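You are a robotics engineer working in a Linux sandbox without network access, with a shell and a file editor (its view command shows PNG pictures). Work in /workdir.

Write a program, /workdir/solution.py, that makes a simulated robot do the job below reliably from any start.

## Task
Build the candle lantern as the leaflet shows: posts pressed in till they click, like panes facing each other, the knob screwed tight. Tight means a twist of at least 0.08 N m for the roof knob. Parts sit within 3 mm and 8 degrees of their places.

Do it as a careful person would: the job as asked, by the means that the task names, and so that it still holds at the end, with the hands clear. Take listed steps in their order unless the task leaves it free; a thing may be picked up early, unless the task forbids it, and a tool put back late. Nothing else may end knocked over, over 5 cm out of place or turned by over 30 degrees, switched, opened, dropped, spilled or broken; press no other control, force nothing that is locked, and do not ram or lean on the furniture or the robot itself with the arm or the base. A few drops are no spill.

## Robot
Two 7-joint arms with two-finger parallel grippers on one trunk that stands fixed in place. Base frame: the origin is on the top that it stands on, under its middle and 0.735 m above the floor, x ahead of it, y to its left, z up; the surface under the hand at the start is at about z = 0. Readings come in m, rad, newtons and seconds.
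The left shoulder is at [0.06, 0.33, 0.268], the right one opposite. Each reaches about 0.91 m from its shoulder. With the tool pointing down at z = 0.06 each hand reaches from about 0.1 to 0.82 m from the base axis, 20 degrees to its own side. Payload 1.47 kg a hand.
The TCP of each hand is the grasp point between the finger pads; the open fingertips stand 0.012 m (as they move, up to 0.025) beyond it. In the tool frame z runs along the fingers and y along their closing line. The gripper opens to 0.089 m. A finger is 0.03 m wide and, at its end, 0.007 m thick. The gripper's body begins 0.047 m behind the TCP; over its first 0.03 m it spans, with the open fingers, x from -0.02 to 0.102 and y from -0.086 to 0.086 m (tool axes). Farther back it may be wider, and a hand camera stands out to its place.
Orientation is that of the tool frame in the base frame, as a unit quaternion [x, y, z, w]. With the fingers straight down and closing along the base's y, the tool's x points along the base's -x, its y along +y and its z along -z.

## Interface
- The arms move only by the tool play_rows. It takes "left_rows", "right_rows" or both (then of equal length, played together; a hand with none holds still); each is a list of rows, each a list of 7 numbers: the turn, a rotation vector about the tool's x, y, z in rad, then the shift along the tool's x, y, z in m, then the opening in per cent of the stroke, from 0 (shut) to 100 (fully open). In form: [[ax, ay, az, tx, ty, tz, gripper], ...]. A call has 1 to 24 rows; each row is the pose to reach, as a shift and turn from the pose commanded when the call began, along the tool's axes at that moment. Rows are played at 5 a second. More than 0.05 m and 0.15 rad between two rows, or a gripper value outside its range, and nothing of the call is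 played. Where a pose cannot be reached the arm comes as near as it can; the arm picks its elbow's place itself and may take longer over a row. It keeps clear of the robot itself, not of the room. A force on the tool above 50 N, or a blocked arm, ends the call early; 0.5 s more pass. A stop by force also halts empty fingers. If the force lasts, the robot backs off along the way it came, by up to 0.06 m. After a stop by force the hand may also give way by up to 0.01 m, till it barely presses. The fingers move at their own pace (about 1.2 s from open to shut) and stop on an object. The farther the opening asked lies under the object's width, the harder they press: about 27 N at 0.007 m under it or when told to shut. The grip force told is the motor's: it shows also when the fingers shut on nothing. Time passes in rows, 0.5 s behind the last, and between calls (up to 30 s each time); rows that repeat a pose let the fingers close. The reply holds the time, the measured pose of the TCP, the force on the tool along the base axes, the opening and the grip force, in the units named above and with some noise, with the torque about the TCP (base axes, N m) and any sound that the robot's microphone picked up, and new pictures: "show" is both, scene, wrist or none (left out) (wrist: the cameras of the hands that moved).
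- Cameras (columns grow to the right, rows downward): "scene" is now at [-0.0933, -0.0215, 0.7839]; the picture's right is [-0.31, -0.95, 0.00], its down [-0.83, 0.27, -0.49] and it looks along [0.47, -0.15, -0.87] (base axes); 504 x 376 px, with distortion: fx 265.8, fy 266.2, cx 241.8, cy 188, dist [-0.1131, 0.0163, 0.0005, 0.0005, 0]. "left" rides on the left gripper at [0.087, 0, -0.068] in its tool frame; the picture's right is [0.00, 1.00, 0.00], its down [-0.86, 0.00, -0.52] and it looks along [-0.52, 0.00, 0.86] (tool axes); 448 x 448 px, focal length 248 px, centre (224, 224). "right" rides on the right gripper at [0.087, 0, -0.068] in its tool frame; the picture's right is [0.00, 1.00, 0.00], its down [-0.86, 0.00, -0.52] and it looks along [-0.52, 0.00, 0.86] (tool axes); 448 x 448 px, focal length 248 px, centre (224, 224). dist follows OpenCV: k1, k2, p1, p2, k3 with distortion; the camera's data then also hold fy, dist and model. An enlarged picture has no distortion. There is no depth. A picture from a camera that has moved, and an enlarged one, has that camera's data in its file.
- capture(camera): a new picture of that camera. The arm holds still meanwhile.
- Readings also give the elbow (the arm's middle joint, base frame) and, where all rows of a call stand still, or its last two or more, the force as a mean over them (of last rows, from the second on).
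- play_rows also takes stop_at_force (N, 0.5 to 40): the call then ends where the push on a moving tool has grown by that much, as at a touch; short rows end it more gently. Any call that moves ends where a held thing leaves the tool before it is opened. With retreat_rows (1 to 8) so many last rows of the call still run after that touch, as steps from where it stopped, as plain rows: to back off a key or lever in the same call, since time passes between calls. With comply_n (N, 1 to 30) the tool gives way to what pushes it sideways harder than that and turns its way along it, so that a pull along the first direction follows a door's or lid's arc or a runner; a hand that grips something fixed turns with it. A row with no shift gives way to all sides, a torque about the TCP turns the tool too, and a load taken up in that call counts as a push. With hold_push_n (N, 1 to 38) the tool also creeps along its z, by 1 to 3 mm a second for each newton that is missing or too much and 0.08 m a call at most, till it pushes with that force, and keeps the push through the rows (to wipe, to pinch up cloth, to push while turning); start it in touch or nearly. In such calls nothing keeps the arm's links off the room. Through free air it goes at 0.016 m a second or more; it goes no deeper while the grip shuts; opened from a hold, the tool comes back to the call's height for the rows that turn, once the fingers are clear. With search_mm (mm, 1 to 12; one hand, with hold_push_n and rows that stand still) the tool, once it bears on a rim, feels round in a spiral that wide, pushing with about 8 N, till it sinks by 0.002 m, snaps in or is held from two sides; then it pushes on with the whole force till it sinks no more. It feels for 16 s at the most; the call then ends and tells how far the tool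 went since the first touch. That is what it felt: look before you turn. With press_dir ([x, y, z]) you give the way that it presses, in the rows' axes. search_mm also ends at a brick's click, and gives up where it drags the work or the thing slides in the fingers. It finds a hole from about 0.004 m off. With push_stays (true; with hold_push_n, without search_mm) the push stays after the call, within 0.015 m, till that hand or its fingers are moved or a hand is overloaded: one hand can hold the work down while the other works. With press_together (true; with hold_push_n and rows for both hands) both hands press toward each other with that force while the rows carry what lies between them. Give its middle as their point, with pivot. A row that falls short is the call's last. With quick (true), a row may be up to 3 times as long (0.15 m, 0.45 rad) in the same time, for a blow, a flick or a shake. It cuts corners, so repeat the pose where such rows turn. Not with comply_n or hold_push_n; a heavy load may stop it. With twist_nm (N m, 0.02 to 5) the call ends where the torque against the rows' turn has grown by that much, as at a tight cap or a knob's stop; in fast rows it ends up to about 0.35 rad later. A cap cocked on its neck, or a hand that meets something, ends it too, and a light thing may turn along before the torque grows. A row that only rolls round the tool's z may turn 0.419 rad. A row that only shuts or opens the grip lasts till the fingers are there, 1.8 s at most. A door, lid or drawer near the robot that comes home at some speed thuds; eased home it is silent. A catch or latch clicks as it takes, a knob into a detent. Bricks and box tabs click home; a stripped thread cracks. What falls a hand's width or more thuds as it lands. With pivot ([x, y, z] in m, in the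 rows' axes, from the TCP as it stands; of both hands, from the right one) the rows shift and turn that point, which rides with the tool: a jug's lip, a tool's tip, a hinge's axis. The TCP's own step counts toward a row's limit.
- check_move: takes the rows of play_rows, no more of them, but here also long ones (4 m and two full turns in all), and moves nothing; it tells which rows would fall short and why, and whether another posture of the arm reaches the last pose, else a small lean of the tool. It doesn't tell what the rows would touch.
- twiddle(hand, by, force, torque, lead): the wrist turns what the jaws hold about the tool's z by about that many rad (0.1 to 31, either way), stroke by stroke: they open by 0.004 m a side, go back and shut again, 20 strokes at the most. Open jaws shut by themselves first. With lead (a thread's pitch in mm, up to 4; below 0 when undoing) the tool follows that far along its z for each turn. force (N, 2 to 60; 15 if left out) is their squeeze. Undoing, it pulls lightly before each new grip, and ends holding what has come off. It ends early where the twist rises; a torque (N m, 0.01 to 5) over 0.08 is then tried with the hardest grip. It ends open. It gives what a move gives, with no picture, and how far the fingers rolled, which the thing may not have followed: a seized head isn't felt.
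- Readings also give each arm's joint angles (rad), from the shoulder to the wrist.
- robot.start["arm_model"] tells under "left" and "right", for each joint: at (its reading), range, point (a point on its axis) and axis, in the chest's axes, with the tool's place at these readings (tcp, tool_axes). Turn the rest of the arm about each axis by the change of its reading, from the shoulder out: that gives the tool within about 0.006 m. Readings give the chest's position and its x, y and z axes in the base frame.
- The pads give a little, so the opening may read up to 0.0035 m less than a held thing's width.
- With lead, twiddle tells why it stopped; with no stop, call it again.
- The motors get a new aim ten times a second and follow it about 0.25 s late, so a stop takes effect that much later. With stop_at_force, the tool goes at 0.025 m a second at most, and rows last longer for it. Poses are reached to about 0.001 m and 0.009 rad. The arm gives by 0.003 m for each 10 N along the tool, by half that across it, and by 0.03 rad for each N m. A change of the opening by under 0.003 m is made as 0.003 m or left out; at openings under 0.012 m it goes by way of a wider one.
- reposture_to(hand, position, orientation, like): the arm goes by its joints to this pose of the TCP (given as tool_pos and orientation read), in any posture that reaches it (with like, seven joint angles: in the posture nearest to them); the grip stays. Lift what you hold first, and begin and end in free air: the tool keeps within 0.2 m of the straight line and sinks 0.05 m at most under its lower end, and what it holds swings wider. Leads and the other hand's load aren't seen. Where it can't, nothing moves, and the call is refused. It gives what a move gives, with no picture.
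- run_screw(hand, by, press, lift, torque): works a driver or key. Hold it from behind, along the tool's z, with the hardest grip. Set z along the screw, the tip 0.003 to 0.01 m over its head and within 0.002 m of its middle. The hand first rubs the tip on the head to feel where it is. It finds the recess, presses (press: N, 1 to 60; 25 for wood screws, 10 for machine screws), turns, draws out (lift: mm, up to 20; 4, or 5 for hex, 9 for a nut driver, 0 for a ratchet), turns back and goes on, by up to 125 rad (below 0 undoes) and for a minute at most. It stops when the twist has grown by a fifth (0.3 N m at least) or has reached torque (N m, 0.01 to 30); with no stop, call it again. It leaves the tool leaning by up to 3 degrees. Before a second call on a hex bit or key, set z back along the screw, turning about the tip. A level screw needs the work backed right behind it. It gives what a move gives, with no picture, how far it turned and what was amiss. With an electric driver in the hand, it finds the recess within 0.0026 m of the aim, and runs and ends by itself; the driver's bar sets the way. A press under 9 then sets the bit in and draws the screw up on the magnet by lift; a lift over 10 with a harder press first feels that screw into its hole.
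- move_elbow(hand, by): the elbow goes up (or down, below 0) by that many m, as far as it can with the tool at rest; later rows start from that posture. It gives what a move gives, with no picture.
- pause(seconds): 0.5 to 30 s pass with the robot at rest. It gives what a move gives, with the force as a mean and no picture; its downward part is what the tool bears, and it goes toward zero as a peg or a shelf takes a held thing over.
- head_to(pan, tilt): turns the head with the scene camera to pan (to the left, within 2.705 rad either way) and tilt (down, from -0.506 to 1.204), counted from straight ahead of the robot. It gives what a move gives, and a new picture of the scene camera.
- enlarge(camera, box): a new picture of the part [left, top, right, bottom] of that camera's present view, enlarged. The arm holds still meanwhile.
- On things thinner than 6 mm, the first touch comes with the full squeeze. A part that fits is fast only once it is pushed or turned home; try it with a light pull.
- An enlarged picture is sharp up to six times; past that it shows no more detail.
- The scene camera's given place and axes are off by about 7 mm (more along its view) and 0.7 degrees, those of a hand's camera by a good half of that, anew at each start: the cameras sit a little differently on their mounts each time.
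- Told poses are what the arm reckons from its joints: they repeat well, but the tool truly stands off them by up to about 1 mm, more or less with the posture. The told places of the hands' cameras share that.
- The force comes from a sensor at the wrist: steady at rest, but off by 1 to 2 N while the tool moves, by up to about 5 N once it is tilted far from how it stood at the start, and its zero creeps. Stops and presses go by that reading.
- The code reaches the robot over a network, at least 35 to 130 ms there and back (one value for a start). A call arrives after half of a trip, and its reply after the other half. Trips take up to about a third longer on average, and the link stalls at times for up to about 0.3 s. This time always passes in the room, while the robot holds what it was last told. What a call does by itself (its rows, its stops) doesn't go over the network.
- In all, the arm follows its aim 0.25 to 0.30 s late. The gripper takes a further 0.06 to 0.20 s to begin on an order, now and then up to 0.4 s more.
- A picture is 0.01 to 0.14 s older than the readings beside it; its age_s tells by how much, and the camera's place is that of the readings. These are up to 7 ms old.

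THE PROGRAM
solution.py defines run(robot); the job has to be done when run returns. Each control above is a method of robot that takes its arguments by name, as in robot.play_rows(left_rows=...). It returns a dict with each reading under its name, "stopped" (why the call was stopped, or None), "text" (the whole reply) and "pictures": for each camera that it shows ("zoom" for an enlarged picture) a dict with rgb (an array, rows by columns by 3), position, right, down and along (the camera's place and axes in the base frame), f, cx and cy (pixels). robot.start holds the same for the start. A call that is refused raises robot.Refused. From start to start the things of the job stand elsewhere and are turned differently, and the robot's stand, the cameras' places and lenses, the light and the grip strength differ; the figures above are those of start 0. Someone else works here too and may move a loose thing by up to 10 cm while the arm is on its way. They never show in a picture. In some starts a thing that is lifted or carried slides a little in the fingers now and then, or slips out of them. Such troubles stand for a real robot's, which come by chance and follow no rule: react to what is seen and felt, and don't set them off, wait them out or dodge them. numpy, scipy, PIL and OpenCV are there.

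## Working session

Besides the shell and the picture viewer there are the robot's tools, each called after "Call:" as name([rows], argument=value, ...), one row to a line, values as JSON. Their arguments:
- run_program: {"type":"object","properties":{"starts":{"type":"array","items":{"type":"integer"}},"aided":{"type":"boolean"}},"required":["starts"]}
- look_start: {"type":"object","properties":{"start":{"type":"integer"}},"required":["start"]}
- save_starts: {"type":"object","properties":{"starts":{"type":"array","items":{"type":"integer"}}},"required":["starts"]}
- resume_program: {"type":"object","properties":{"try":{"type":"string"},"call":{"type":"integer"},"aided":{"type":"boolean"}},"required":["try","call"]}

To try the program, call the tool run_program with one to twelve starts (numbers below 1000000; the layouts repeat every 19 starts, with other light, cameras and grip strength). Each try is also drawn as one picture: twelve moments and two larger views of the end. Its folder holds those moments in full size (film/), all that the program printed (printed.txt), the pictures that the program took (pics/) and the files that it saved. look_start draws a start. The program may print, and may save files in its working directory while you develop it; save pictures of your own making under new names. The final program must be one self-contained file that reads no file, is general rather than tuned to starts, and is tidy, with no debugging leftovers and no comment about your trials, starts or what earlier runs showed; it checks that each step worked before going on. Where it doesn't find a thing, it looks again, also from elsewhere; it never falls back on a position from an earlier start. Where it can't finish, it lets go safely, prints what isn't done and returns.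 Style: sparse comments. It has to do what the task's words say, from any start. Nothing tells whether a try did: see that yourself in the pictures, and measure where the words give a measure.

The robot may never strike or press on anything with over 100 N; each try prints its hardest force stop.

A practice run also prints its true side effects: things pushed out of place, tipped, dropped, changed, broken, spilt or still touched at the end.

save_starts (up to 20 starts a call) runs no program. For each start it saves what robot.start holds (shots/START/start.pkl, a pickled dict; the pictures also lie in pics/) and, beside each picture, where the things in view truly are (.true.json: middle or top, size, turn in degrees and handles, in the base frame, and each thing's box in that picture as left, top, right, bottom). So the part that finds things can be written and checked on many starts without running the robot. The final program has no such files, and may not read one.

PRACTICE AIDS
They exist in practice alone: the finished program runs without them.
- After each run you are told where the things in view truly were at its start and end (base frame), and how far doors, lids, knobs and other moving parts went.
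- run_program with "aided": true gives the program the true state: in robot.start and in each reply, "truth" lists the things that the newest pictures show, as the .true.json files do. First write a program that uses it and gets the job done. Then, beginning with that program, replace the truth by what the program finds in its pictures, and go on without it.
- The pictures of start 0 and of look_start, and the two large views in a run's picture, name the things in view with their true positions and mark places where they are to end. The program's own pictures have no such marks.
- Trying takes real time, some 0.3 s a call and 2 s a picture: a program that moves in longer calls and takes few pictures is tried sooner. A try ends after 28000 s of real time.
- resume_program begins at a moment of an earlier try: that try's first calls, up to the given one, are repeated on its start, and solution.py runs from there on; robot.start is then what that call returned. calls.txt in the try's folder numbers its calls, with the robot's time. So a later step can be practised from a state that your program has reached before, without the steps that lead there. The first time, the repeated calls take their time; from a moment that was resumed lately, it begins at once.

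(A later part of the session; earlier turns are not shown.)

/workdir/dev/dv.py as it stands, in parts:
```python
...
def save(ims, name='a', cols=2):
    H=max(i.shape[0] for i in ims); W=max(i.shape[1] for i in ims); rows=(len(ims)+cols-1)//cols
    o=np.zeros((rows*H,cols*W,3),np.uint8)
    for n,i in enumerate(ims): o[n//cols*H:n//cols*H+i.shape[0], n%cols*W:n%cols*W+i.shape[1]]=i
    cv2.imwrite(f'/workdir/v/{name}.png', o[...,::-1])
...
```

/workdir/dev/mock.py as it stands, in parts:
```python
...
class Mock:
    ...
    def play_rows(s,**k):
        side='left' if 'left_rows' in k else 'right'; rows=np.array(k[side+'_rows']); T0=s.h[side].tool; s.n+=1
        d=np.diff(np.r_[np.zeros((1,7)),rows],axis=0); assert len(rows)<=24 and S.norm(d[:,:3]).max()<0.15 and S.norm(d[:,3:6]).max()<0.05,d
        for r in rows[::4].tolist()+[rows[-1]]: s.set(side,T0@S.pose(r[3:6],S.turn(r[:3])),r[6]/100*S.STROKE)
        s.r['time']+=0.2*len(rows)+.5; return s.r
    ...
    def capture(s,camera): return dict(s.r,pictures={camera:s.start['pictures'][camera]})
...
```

View /workdir/v/a.png

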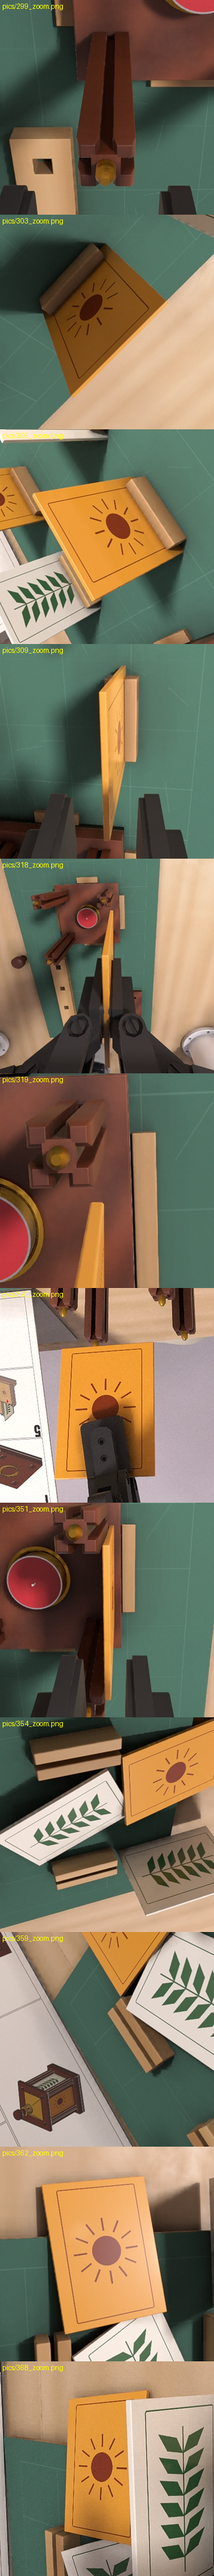

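```bash
cd /workdir && cat dev/mk.sh dev/final.sh dev/lg2.sh; cat dev/layer.py | head -120; cat dev/hook_short.py; cat dev/mont.py
```

```text
#!/bin/bash
# dev build: sources + dev layer + optional experiment hooks
cd /workdir; cat src/[a-z]_*.py dev/layer.py "$@" > solution.py; python3 -c "import ast;ast.parse(open('/workdir/solution.py').read())"
#!/bin/bash
# final build: the sources without the logging lines
cd /workdir; cat src/[a-z]_*.py | grep -vE '^\s*(debug|sketch|watch)\(' | python3 -c "
import sys,re,ast
s=sys.stdin.read().rstrip('\n')+'\n'
ast.parse(s)
open('solution.py','w').write(s)
for i,l in enumerate(s.splitlines(),1):
    if len(l)>120: print('long',i,len(l))
    if re.search(r'debug|sketch|watch|_B\b|show\(|versus|truth',l): print('left',i,l)
names=re.findall(r'[A-Za-z_]\w*',s)
import collections; c=collections.Counter(names)
t=ast.parse(s)
for n in ast.walk(t):
    nm=n.name if isinstance(n,(ast.FunctionDef,ast.ClassDef)) else n.id if isinstance(n,ast.Name) and isinstance(n.ctx,ast.Store) else n.attr if isinstance(n,ast.Attribute) and isinstance(n.ctx,ast.Store) else None
    if nm and c[nm]==1 and nm!='run': print('unused',nm)
print(len(s.splitlines()),'lines')
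"
#!/bin/bash
# the story of each part that had a trouble
for r in "$@"; do echo "=== $r"; python3 - $r <<'P'
import sys,re,os
L=open(f'/workdir/runs/{sys.argv[1]}/log.txt',errors='ignore').read().splitlines()
parts=[]; k=''
for l in L:
    l=re.sub(r'\s+',' ',l).strip(); w=l.split(' ',2)
    if len(w)<3: continue
    t=w[2]
    if t.startswith('sketch'): k=t.split()[1][:4]
    if t.startswith('PART'): parts.append([t[5:]])
    elif not parts: continue
    elif t.startswith('LOC'): parts[-1].append(k+re.sub(r'^LOC [a-z ]*?(lost )?\[',r' \1[',t).replace('TRUE off','e').replace('[ ','[').replace(' ]',']'))
    elif t.startswith('TROUBLE'): parts[-1].append('!'+re.sub(r'(the )?(orange |white )?(pane|knob|post|roof|candle) ?','',t[8:])[:60])
    elif t.startswith('plan '): parts[-1].append(('L' if ' left ' in t else 'R')+(' stage' if 'STAGE' in t else ' fit'))
for p in parts:
    n=sum(x.startswith('!') for x in p)
    if n>1 or sum('stage' in x for x in p)>2 or n and os.environ.get('ALL'):
        out=[]; seen=0
        for x in p:
            out.append(x)
            if x.startswith('!') and out.count(x)==2 and not os.environ.get('ALL'): out.append('...'); break
        print(' | '.join(out)[:int(os.environ.get('W',620))])
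P
done


# ---- DEV LAYER
import pickle as _pickle, time as _time
np.set_printoptions(precision=3, suppress=True, linewidth=200)
_B = {}
def watch(builder): _B['b'] = builder; _B['n'] = 0; _B['log'] = open('log.txt', 'w'); _B['t0'] = _time.time(); _B['hook'](builder) if 'hook' in _B else None
def _now(): return max(float(h.reply['time']) for h in _B['b'].hands) if 'b' in _B else 0
def show(T): return 'p %s rv %s' % (np.round(T[:3, 3] * 1000, 1), np.round(np.degrees(rotvec(T[:3, :3])), 1))
def debug(*a, level=1):
    if a[0] is None: return
    if 'log' in _B: print('%4d %4d' % (_now(), _time.time() - _B['t0']), *a, file=_B['log'], flush=True)
    elif level <= _B.get('level', 1): print(*a)
_NAMES = {'candle': 'red candle', 'orange pane': 'orange lantern pane', 'white pane': 'white lantern pane', 'roof': 'lantern roof', 'post': 'lantern post', 'knob': 'roof knob', 'base': 'lantern base'}
def versus(thing):
    if 'b' not in _B: return ''
    r = max((h.reply for h in _B['b'].hands), key=lambda r: r['time']); T = r.get('truth') or []
    T = T['things'] if isinstance(T, dict) else T
    c = [t for t in T if t['name'] == _NAMES.get(thing.name)]
    if not c: return ''
    t = min(c, key=lambda t: norm(np.array(t['centre']) - thing.middle))
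    return 'TRUE off %s tilt %s' % (np.round((thing.middle - t['centre']) * 1000, 1), t['tilt'])
def sketch(tag, views, items, others):
    if 'b' not in _B or len(views) > 4: return
    ims = []
    for v in views:
        im = (255 * (v.rgb / 255.) ** 0.7).astype(np.uint8).copy()
        for (shape, T), col in zip(items, ((0, 255, 255), (255, 0, 255))):
            if T is None: continue
            for u in v.project(carry(T, shape.at[visible_edges(v, shape, T, v.camera, list(others) + [i for i in items if i[0] is not shape and i[1] is not None])])):
                cv2.circle(im, tuple(np.round(u * 8).astype(int)), 6, col, -1, cv2.LINE_AA, 3)
        ims.append(im)
    _B['n'] += 1; name = 'k%03d_%s' % (_B['n'], tag.replace(' ', '_'))
    cv2.imwrite(name + '.jpg', np.hstack(ims)[..., ::-1])
    sc = _B['b'].scene
    _pickle.dump(dict(views=[dict(rgb=v.rgb, told=v.told, mount=v.mount.copy(), cast=v.cast.copy(), f=v.f, centre=v.centre, tool=v.covers[0][1], covers=len(v.covers), width=[h.width for h in _B['b'].hands if h.mount is v.mount][0]) for v in views],
                      poses=[T for _, T in items], scene=[(t.pose, t.lost, getattr(t, 'seat', None)) for t in [sc.board, sc.leaflet, sc.base, *sc.parts]],
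                      hands=[{k: x for k, x in h.reply.items() if k != 'pictures'} for h in _B['b'].hands]), open(name + '.pkl', 'wb'))
    debug('      sketch', name)

_inner = run
def run(robot):
    _attempt = Builder.attempt
    def attempt(self, part):
        if _B.setdefault('only', part) is not part: raise SystemExit
        try: return _attempt(self, part)
        finally: debug('  AFTER', part.name, part.middle.round(3), versus(part))
    Builder.attempt = attempt
    globals()['MOST_ATTEMPTS'] = 7
    try: _inner(robot)
    except SystemExit: print('enough')
import sys
from PIL import Image, ImageDraw
out=sys.argv[1]; cols=int(sys.argv[2]); sz=int(sys.argv[3]); fs=sys.argv[4:]
rows=(len(fs)+cols-1)//cols
W=Image.new('RGB',(cols*sz,rows*sz))
for i,f in enumerate(fs):
    im=Image.open(f).convert('RGB'); k=sz/max(im.size); im=im.resize((int(im.width*k),int(im.height*k)),Image.LANCZOS)
    ImageDraw.Draw(im).text((3,3),'/'.join(f.split('/')[-2:]),fill=(255,255,0))
    W.paste(im,((i%cols)*sz,(i//cols)*sz))
W.save(out)
```

```bash
cd /workdir && python - <<'E'
from PIL import Image, ImageDraw
P='runs/046_start313/pics/'
fs=['318_zoom','319_zoom','351_zoom','354_zoom','359_zoom','401_right']
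W=Image.new('RGB',(448*3,448*2))
for i,f in enumerate(fs):
    im=Image.open(P+f+'.png').convert('RGB').resize((448,448)); ImageDraw.Draw(im).text((3,3),f,fill=(255,255,0)); W.paste(im,(448*(i%3),448*(i//3)))
W.save('v/b.png')
E
cat runs/046_start313/pics/351_zoom.json; echo; cat runs/046_start313/pics/354_zoom.json
```

```text
{"position": [0.5164, -0.0729, 0.2623], "right": [0.0093, -0.9999, -0.002], "down": [-0.937, -0.0094, 0.3491], "along": [-0.3491, -0.0013, -0.9371], "f": 639.0, "cx": 254.9, "cy": 226.6, "age_s": 0.036}
{"position": [0.6793, 0.1949, 0.2207], "right": [0.9558, -0.0056, 0.2938], "down": [-0.2058, -0.7268, 0.6554], "along": [0.2098, -0.6869, -0.6958], "f": 708.2, "cx": 205.5, "cy": 199.7, "age_s": 0.031}
```

View /workdir/v/b.png

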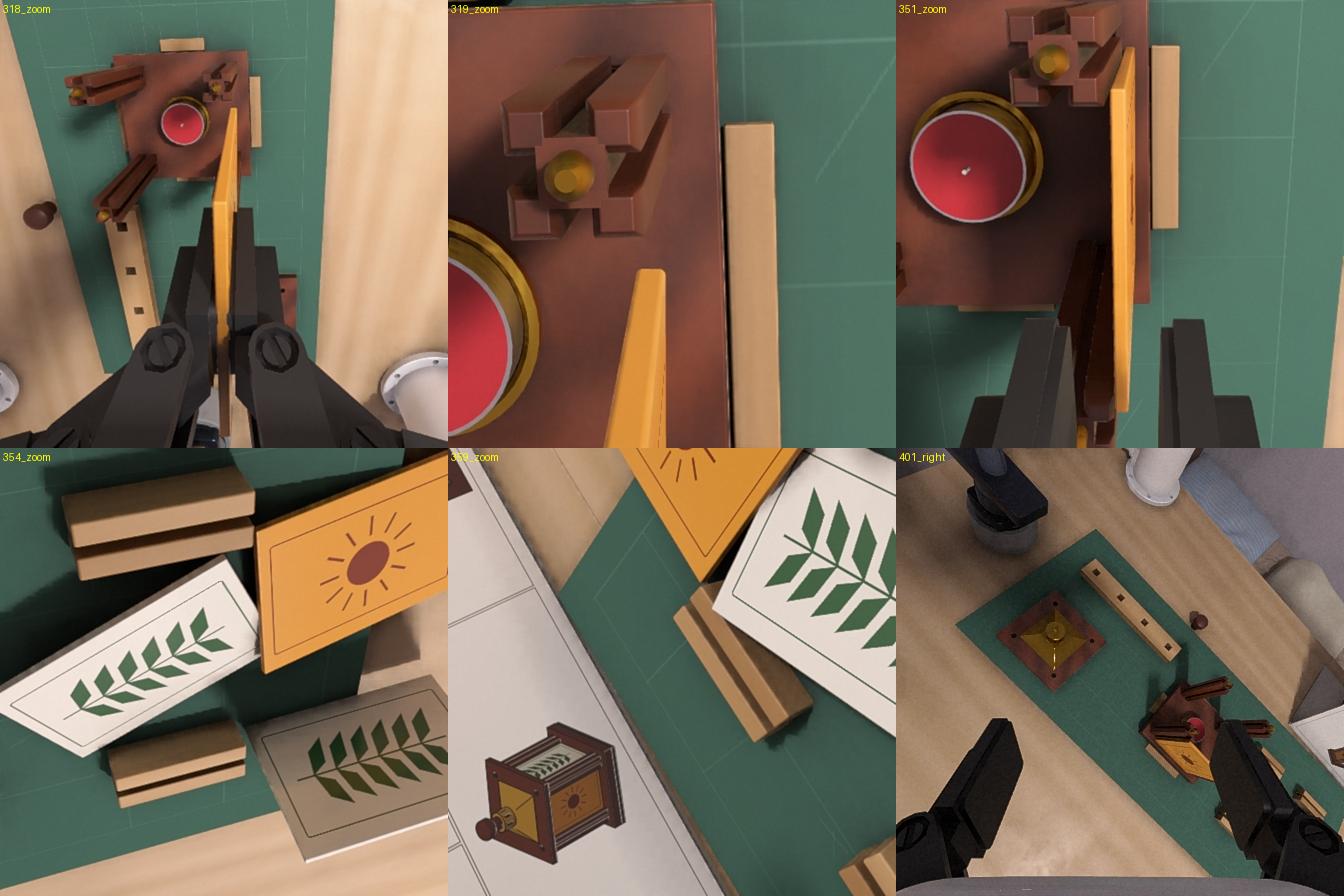

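```bash
cd /workdir && cat > dev/probe.py <<'E'
def run(robot):
    print("\n".join(l for l in robot.start["text"].splitlines() if not l.startswith(("left", "chest", "head")))[:900])
    robot.capture(camera="scene")
E
cp dev/probe.py solution.py
```

```text
(no output)
```

Call:
resume_program(try="046_start313", call=309)

```text
start 313: the program ran to its end; ended at 476 s after 1 calls; force stops 0; side effects: lantern pane1 is still touched; picture: runs/047_start313/film.png
truly, at the start (base frame, m): red candle middle [0.335, -0.05, 0.018], turned 0.0 degrees; orange lantern pane middle [0.62, -0.092, 0.059], turned 0.0 degrees; orange lantern pane middle [0.735, 0.038, 0.059], turned 0.0 degrees; white lantern pane middle [0.735, -0.092, 0.059], turned 0.0 degrees; white lantern pane middle [0.62, 0.038, 0.059], turned 0.0 degrees; lantern roof middle [0.2, -0.08, 0.035], turned 0.0 degrees; lantern post middle [0.16, 0.055, 0.071], turned 0.0 degrees; lantern post middle [0.22, 0.055, 0.071], turned 0.0 degrees; lantern post middle [0.28, 0.055, 0.071], turned 0.0 degrees; lantern post middle [0.34, 0.055, 0.071], turned 0.0 degrees; roof knob middle [0.348, 0.155, 0.016], turned -86.0 degrees; lantern base middle [0.46, -0.03, 0.022], turned 0.0 degrees; green work board middle [0.46, -0.02, 0.014], turned 0.0 degrees
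truly, at the end (base frame, m): red candle middle [0.457, -0.019, 0.038], turned 20.0 degrees; orange lantern pane middle [0.459, -0.073, 0.079], turned 1.0 degrees; orange lantern pane middle [0.817, 0.02, 0.012], turned 97.0 degrees; white lantern pane middle [0.82, -0.067, 0.046], turned -180.0 degrees; white lantern pane middle [0.722, -0.006, 0.02], turned 116.0 degrees; lantern roof middle [0.2, -0.076, 0.035], turned 2.0 degrees; lantern post middle [0.415, 0.022, 0.077], turned 1.0 degrees; lantern post middle [0.417, -0.062, 0.077], turned 1.0 degrees; lantern post middle [0.499, 0.024, 0.077], turned 1.0 degrees; lantern post middle [0.501, -0.06, 0.077], turned 1.0 degrees; roof knob middle [0.348, 0.155, 0.016], turned -86.0 degrees; lantern base middle [0.458, -0.019, 0.022], turned 1.0 degrees; green work board middle [0.458, -0.009, 0.014], turned 2.0 degrees; teal pyjama shorts middle [0.38, -0.165, -0.099], its own corners (two of the hem, then the upper outer ends) [[0.063, -0.403, -0.096], [0.697, -0.403, -0.096], [0.579, 0.077, -0.096], [0.185, 0.076, -0.091]], the middle of its top edge [0.38, 0.077, -0.1], 100% lying open; pressing board middle [0.38, -0.163, -0.105], turned 0.0 degrees
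time: 476.1
right_tool_pos: [0.3405, -0.4697, 0.3397]
right_orientation: [-0.582, 0.766, 0.166, 0.217]
right_contact_force: [-0.2, -0.3, -0.4]
right_moment: [0.08, -0.02, -0.01]
right_width: 0.0888
right_grasp_force: 0.0
right_joint angles: [-0.38, -0.426, -0.36, 2.161, 0.354, 1.62, 1.126]
right_elbow: [-0.018, -0.319, 0.555]
```

```bash
cd /workdir && sed -i 's/("left", "chest", "head")/("right", "chest", "head", "left_elbow", "left_orient")/' dev/probe.py && cp dev/probe.py solution.py; ls runs/047_start313 runs/047_start313/pics | head -20
```

```text
runs/047_start313:
calls.txt
film
film.png
pics
printed.txt
solution.py

runs/047_start313/pics:
349_scene.json
349_scene.png
```

Call:
resume_program(try="046_start313", call=300)

```text
start 313: the program ran to its end; ended at 469 s after 1 calls; force stops 0; side effects: lantern pane1 is still touched; picture: runs/048_start313/film.png
truly, at the start (base frame, m): red candle middle [0.335, -0.05, 0.018], turned 0.0 degrees; orange lantern pane middle [0.62, -0.092, 0.059], turned 0.0 degrees; orange lantern pane middle [0.735, 0.038, 0.059], turned 0.0 degrees; white lantern pane middle [0.735, -0.092, 0.059], turned 0.0 degrees; white lantern pane middle [0.62, 0.038, 0.059], turned 0.0 degrees; lantern roof middle [0.2, -0.08, 0.035], turned 0.0 degrees; lantern post middle [0.16, 0.055, 0.071], turned 0.0 degrees; lantern post middle [0.22, 0.055, 0.071], turned 0.0 degrees; lantern post middle [0.28, 0.055, 0.071], turned 0.0 degrees; lantern post middle [0.34, 0.055, 0.071], turned 0.0 degrees; roof knob middle [0.348, 0.155, 0.016], turned -86.0 degrees; lantern base middle [0.46, -0.03, 0.022], turned 0.0 degrees; green work board middle [0.46, -0.02, 0.014], turned 0.0 degrees
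truly, at the end (base frame, m): red candle middle [0.457, -0.019, 0.038], turned 20.0 degrees; orange lantern pane middle [0.459, -0.073, 0.096], turned 1.0 degrees; orange lantern pane middle [0.817, 0.02, 0.012], turned 97.0 degrees; white lantern pane middle [0.82, -0.067, 0.046], turned -178.0 degrees; white lantern pane middle [0.722, -0.006, 0.02], turned 116.0 degrees; lantern roof middle [0.2, -0.076, 0.035], turned 2.0 degrees; lantern post middle [0.415, 0.022, 0.077], turned 1.0 degrees; lantern post middle [0.417, -0.062, 0.077], turned 1.0 degrees; lantern post middle [0.499, 0.024, 0.077], turned 1.0 degrees; lantern post middle [0.501, -0.06, 0.077], turned 1.0 degrees; roof knob middle [0.348, 0.155, 0.016], turned -86.0 degrees; lantern base middle [0.458, -0.019, 0.022], turned 1.0 degrees; green work board middle [0.458, -0.009, 0.014], turned 2.0 degrees; teal pyjama shorts middle [0.38, -0.165, -0.099], its own corners (two of the hem, then the upper outer ends) [[0.063, -0.403, -0.096], [0.697, -0.403, -0.096], [0.579, 0.077, -0.096], [0.185, 0.076, -0.091]], the middle of its top edge [0.38, 0.077, -0.1], 100% lying open; pressing board middle [0.38, -0.163, -0.105], turned 0.0 degrees
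time: 468.8
left_tool_pos: [0.4562, -0.0727, 0.1304]
left_contact_force: [0.2, 0.1, -0.4]
left_moment: [-0.03, 0.02, 0.01]
left_width: 0.0027
left_grasp_force: 24.6
left_joint angles: [0.756, 0.342, 0.087, 1.929, -0.255, 0.761, 1.025]
left joints allow a turn about the tool's z of: [4.538, -2.793]
```

Call:
resume_program(try="046_start313", call=288)

```text
start 313: the program ran to its end; ended at 456 s after 1 calls; force stops 0; side effects: lantern pane1 is still touched; picture: runs/049_start313/film.png
truly, at the start (base frame, m): red candle middle [0.335, -0.05, 0.018], turned 0.0 degrees; orange lantern pane middle [0.62, -0.092, 0.059], turned 0.0 degrees; orange lantern pane middle [0.735, 0.038, 0.059], turned 0.0 degrees; white lantern pane middle [0.735, -0.092, 0.059], turned 0.0 degrees; white lantern pane middle [0.62, 0.038, 0.059], turned 0.0 degrees; lantern roof middle [0.2, -0.08, 0.035], turned 0.0 degrees; lantern post middle [0.16, 0.055, 0.071], turned 0.0 degrees; lantern post middle [0.22, 0.055, 0.071], turned 0.0 degrees; lantern post middle [0.28, 0.055, 0.071], turned 0.0 degrees; lantern post middle [0.34, 0.055, 0.071], turned 0.0 degrees; roof knob middle [0.348, 0.155, 0.016], turned -86.0 degrees; lantern base middle [0.46, -0.03, 0.022], turned 0.0 degrees; green work board middle [0.46, -0.02, 0.014], turned 0.0 degrees
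truly, at the end (base frame, m): red candle middle [0.457, -0.019, 0.038], turned 20.0 degrees; orange lantern pane middle [0.46, -0.071, 0.177], turned 0.0 degrees; orange lantern pane middle [0.817, 0.02, 0.012], turned 97.0 degrees; white lantern pane middle [0.82, -0.067, 0.046], turned -178.0 degrees; white lantern pane middle [0.722, -0.006, 0.02], turned 116.0 degrees; lantern roof middle [0.2, -0.076, 0.035], turned 2.0 degrees; lantern post middle [0.415, 0.022, 0.077], turned 1.0 degrees; lantern post middle [0.417, -0.062, 0.077], turned 1.0 degrees; lantern post middle [0.499, 0.024, 0.077], turned 1.0 degrees; lantern post middle [0.501, -0.06, 0.077], turned 1.0 degrees; roof knob middle [0.348, 0.155, 0.016], turned -86.0 degrees; lantern base middle [0.458, -0.019, 0.022], turned 1.0 degrees; green work board middle [0.458, -0.009, 0.014], turned 2.0 degrees; teal pyjama shorts middle [0.38, -0.165, -0.099], its own corners (two of the hem, then the upper outer ends) [[0.063, -0.403, -0.096], [0.697, -0.403, -0.096], [0.579, 0.077, -0.096], [0.185, 0.076, -0.091]], the middle of its top edge [0.38, 0.077, -0.1], 100% lying open; pressing board middle [0.38, -0.163, -0.105], turned 0.0 degrees
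time: 455.4
left_tool_pos: [0.4573, -0.0711, 0.2109]
left_contact_force: [0.3, -1.8, 0.2]
left_moment: [-0.13, 0.0, 0.08]
left_width: 0.0027
left_grasp_force: 24.6
left_joint angles: [0.744, 0.241, 0.103, 1.829, -0.199, 0.96, 0.951]
left joints allow a turn about the tool's z of: [4.189, -2.094]
```

Call:
resume_program(try="046_start313", call=286)

```text
start 313: the program ran to its end; ended at 454 s after 1 calls; force stops 0; side effects: lantern pane1 is still touched; picture: runs/050_start313/film.png
truly, at the start (base frame, m): red candle middle [0.335, -0.05, 0.018], turned 0.0 degrees; orange lantern pane middle [0.62, -0.092, 0.059], turned 0.0 degrees; orange lantern pane middle [0.735, 0.038, 0.059], turned 0.0 degrees; white lantern pane middle [0.735, -0.092, 0.059], turned 0.0 degrees; white lantern pane middle [0.62, 0.038, 0.059], turned 0.0 degrees; lantern roof middle [0.2, -0.08, 0.035], turned 0.0 degrees; lantern post middle [0.16, 0.055, 0.071], turned 0.0 degrees; lantern post middle [0.22, 0.055, 0.071], turned 0.0 degrees; lantern post middle [0.28, 0.055, 0.071], turned 0.0 degrees; lantern post middle [0.34, 0.055, 0.071], turned 0.0 degrees; roof knob middle [0.348, 0.155, 0.016], turned -86.0 degrees; lantern base middle [0.46, -0.03, 0.022], turned 0.0 degrees; green work board middle [0.46, -0.02, 0.014], turned 0.0 degrees
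truly, at the end (base frame, m): red candle middle [0.457, -0.019, 0.038], turned 20.0 degrees; orange lantern pane middle [0.46, -0.071, 0.182], turned 0.0 degrees; orange lantern pane middle [0.817, 0.02, 0.012], turned 97.0 degrees; white lantern pane middle [0.82, -0.067, 0.046], turned -178.0 degrees; white lantern pane middle [0.722, -0.006, 0.02], turned 116.0 degrees; lantern roof middle [0.2, -0.076, 0.035], turned 2.0 degrees; lantern post middle [0.415, 0.022, 0.077], turned 1.0 degrees; lantern post middle [0.417, -0.062, 0.077], turned 1.0 degrees; lantern post middle [0.499, 0.024, 0.077], turned 1.0 degrees; lantern post middle [0.501, -0.06, 0.077], turned 1.0 degrees; roof knob middle [0.348, 0.155, 0.016], turned -86.0 degrees; lantern base middle [0.458, -0.019, 0.022], turned 1.0 degrees; green work board middle [0.458, -0.009, 0.014], turned 2.0 degrees; teal pyjama shorts middle [0.38, -0.165, -0.099], its own corners (two of the hem, then the upper outer ends) [[0.063, -0.403, -0.096], [0.697, -0.403, -0.096], [0.579, 0.077, -0.096], [0.185, 0.076, -0.091]], the middle of its top edge [0.38, 0.077, -0.1], 100% lying open; pressing board middle [0.38, -0.163, -0.105], turned 0.0 degrees
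time: 453.7
left_tool_pos: [0.4575, -0.0707, 0.2167]
left_contact_force: [0.0, 0.2, 0.0]
left_moment: [-0.03, 0.01, 0.01]
left_width: 0.0027
left_grasp_force: 24.6
left_joint angles: [0.744, 0.239, 0.103, 1.812, -0.195, 0.983, 0.944]
left joints allow a turn about the tool's z of: [4.538, -2.094]
```

```bash
cd /workdir && cat > solution.py <<'E'
import numpy as np
from scipy.spatial.transform import Rotation
def run(robot):
    r = robot.start
    def tell(r):
        print(r["time"], r["left_tool_pos"], r["left_contact_force"], r["left_moment"], r["left_width"], r.get("stopped"), [l for l in r["text"].splitlines() if "heard" in l])
    tell(r)
    print(r["left_orientation"])
    robot.capture(camera="scene")
    robot.capture(camera="right")
    for k in range(14):
        R = Rotation.from_quat(r["left_orientation"]).as_matrix()
        d = R.T @ [0, 0, 0.004]
        r = robot.play_rows(left_rows=[[0, 0, 0, *map(float, d), 0]])
        tell(r)
    robot.capture(camera="right")
E
```

```text
(no output)
```

Call:
resume_program(try="046_start313", call=277)

```text
start 313: the program ran to its end; ended at 455 s after 17 calls; force stops 0; side effects: lantern pane1 is still touched; picture: runs/051_start313/film.png
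truly, at the start (base frame, m): red candle middle [0.335, -0.05, 0.018], turned 0.0 degrees; orange lantern pane middle [0.62, -0.092, 0.059], turned 0.0 degrees; orange lantern pane middle [0.735, 0.038, 0.059], turned 0.0 degrees; white lantern pane middle [0.735, -0.092, 0.059], turned 0.0 degrees; white lantern pane middle [0.62, 0.038, 0.059], turned 0.0 degrees; lantern roof middle [0.2, -0.08, 0.035], turned 0.0 degrees; lantern post middle [0.16, 0.055, 0.071], turned 0.0 degrees; lantern post middle [0.22, 0.055, 0.071], turned 0.0 degrees; lantern post middle [0.28, 0.055, 0.071], turned 0.0 degrees; lantern post middle [0.34, 0.055, 0.071], turned 0.0 degrees; roof knob middle [0.348, 0.155, 0.016], turned -86.0 degrees; lantern base middle [0.46, -0.03, 0.022], turned 0.0 degrees; green work board middle [0.46, -0.02, 0.014], turned 0.0 degrees
truly, at the end (base frame, m): red candle middle [0.46, -0.03, 0.038], turned 19.0 degrees; orange lantern pane middle [0.62, -0.089, 0.115], turned 0.0 degrees; orange lantern pane middle [0.735, 0.039, 0.059], turned 0.0 degrees; white lantern pane middle [0.735, -0.091, 0.059], turned 0.0 degrees; white lantern pane middle [0.62, 0.039, 0.059], turned 0.0 degrees; lantern roof middle [0.2, -0.08, 0.035], turned 0.0 degrees; lantern post middle [0.418, 0.012, 0.077], turned -1.0 degrees; lantern post middle [0.418, -0.072, 0.077], turned -1.0 degrees; lantern post middle [0.502, 0.012, 0.077], turned 0.0 degrees; lantern post middle [0.502, -0.072, 0.077], turned 0.0 degrees; roof knob middle [0.348, 0.155, 0.016], turned -86.0 degrees; lantern base middle [0.46, -0.03, 0.022], turned 0.0 degrees; green work board middle [0.46, -0.02, 0.014], turned 0.0 degrees; teal pyjama shorts middle [0.38, -0.165, -0.099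], its own corners (two of the hem, then the upper outer ends) [[0.063, -0.403, -0.096], [0.697, -0.403, -0.096], [0.579, 0.077, -0.096], [0.185, 0.076, -0.091]], the middle of its top edge [0.38, 0.077, -0.1], 100% lying open; pressing board middle [0.38, -0.163, -0.105], turned 0.0 degrees; lantern leaflet middle [0.838, 0.253, 0.133], turned -1.0 degrees
442.8 [0.6174, -0.0958, 0.0902] [-0.6, -2.5, 0.1] [-0.76, -0.09, 0.2] 0.004 None []
[0.996, -0.005, 0.078, -0.053]
443.8 [0.6174, -0.0958, 0.0903] [1.8, -4.0, -5.3] [-0.84, -0.19, 0.19] 0.004 None []
444.6 [0.6174, -0.0958, 0.0904] [4.7, -6.2, -10.3] [-0.9, -0.27, 0.19] 0.004 None []
445.4 [0.6179, -0.0972, 0.1035] [0.3, -4.6, 0.6] [-0.43, -0.05, 0.13] 0.0032 None []
446.2 [0.6174, -0.0974, 0.1052] [0.0, -4.4, -1.2] [-0.47, -0.1, 0.12] 0.0032 None []
447.0 [0.618, -0.0926, 0.1093] [-0.2, 0.2, 0.2] [-0.06, -0.02, 0.01] 0.0027 None []
447.8 [0.6183, -0.0932, 0.1142] [-0.3, -0.1, -0.1] [0.0, -0.04, 0.0] 0.0027 None []
448.6 [0.6181, -0.0932, 0.1178] [-0.3, 0.4, -0.4] [-0.06, -0.05, -0.01] 0.0027 None []
449.5 [0.6181, -0.0933, 0.1219] [-0.1, 0.1, -0.4] [-0.01, -0.03, 0.02] 0.0027 None []
450.3 [0.6179, -0.0933, 0.1258] [-0.3, 0.0, -0.4] [0.0, -0.05, 0.01] 0.0027 None []
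451.1 [0.6181, -0.0934, 0.1298] [-0.5, 0.3, -0.2] [-0.04, -0.08, 0.0] 0.0027 None []
451.9 [0.6183, -0.0932, 0.1338] [-0.4, 0.2, -0.3] [-0.04, -0.06, 0.01] 0.0027 None []
452.7 [0.618, -0.0931, 0.1375] [-0.2, 0.1, -0.1] [-0.02, -0.03, 0.0] 0.0027 None []
453.5 [0.6179, -0.0929, 0.1419] [-0.3, 0.1, 0.0] [-0.02, -0.05, 0.01] 0.0027 None []
454.5 [0.6186, -0.0928, 0.1458] [0.0, 0.2, -0.1] [-0.05, 0.0, 0.0] 0.0027 None []
```

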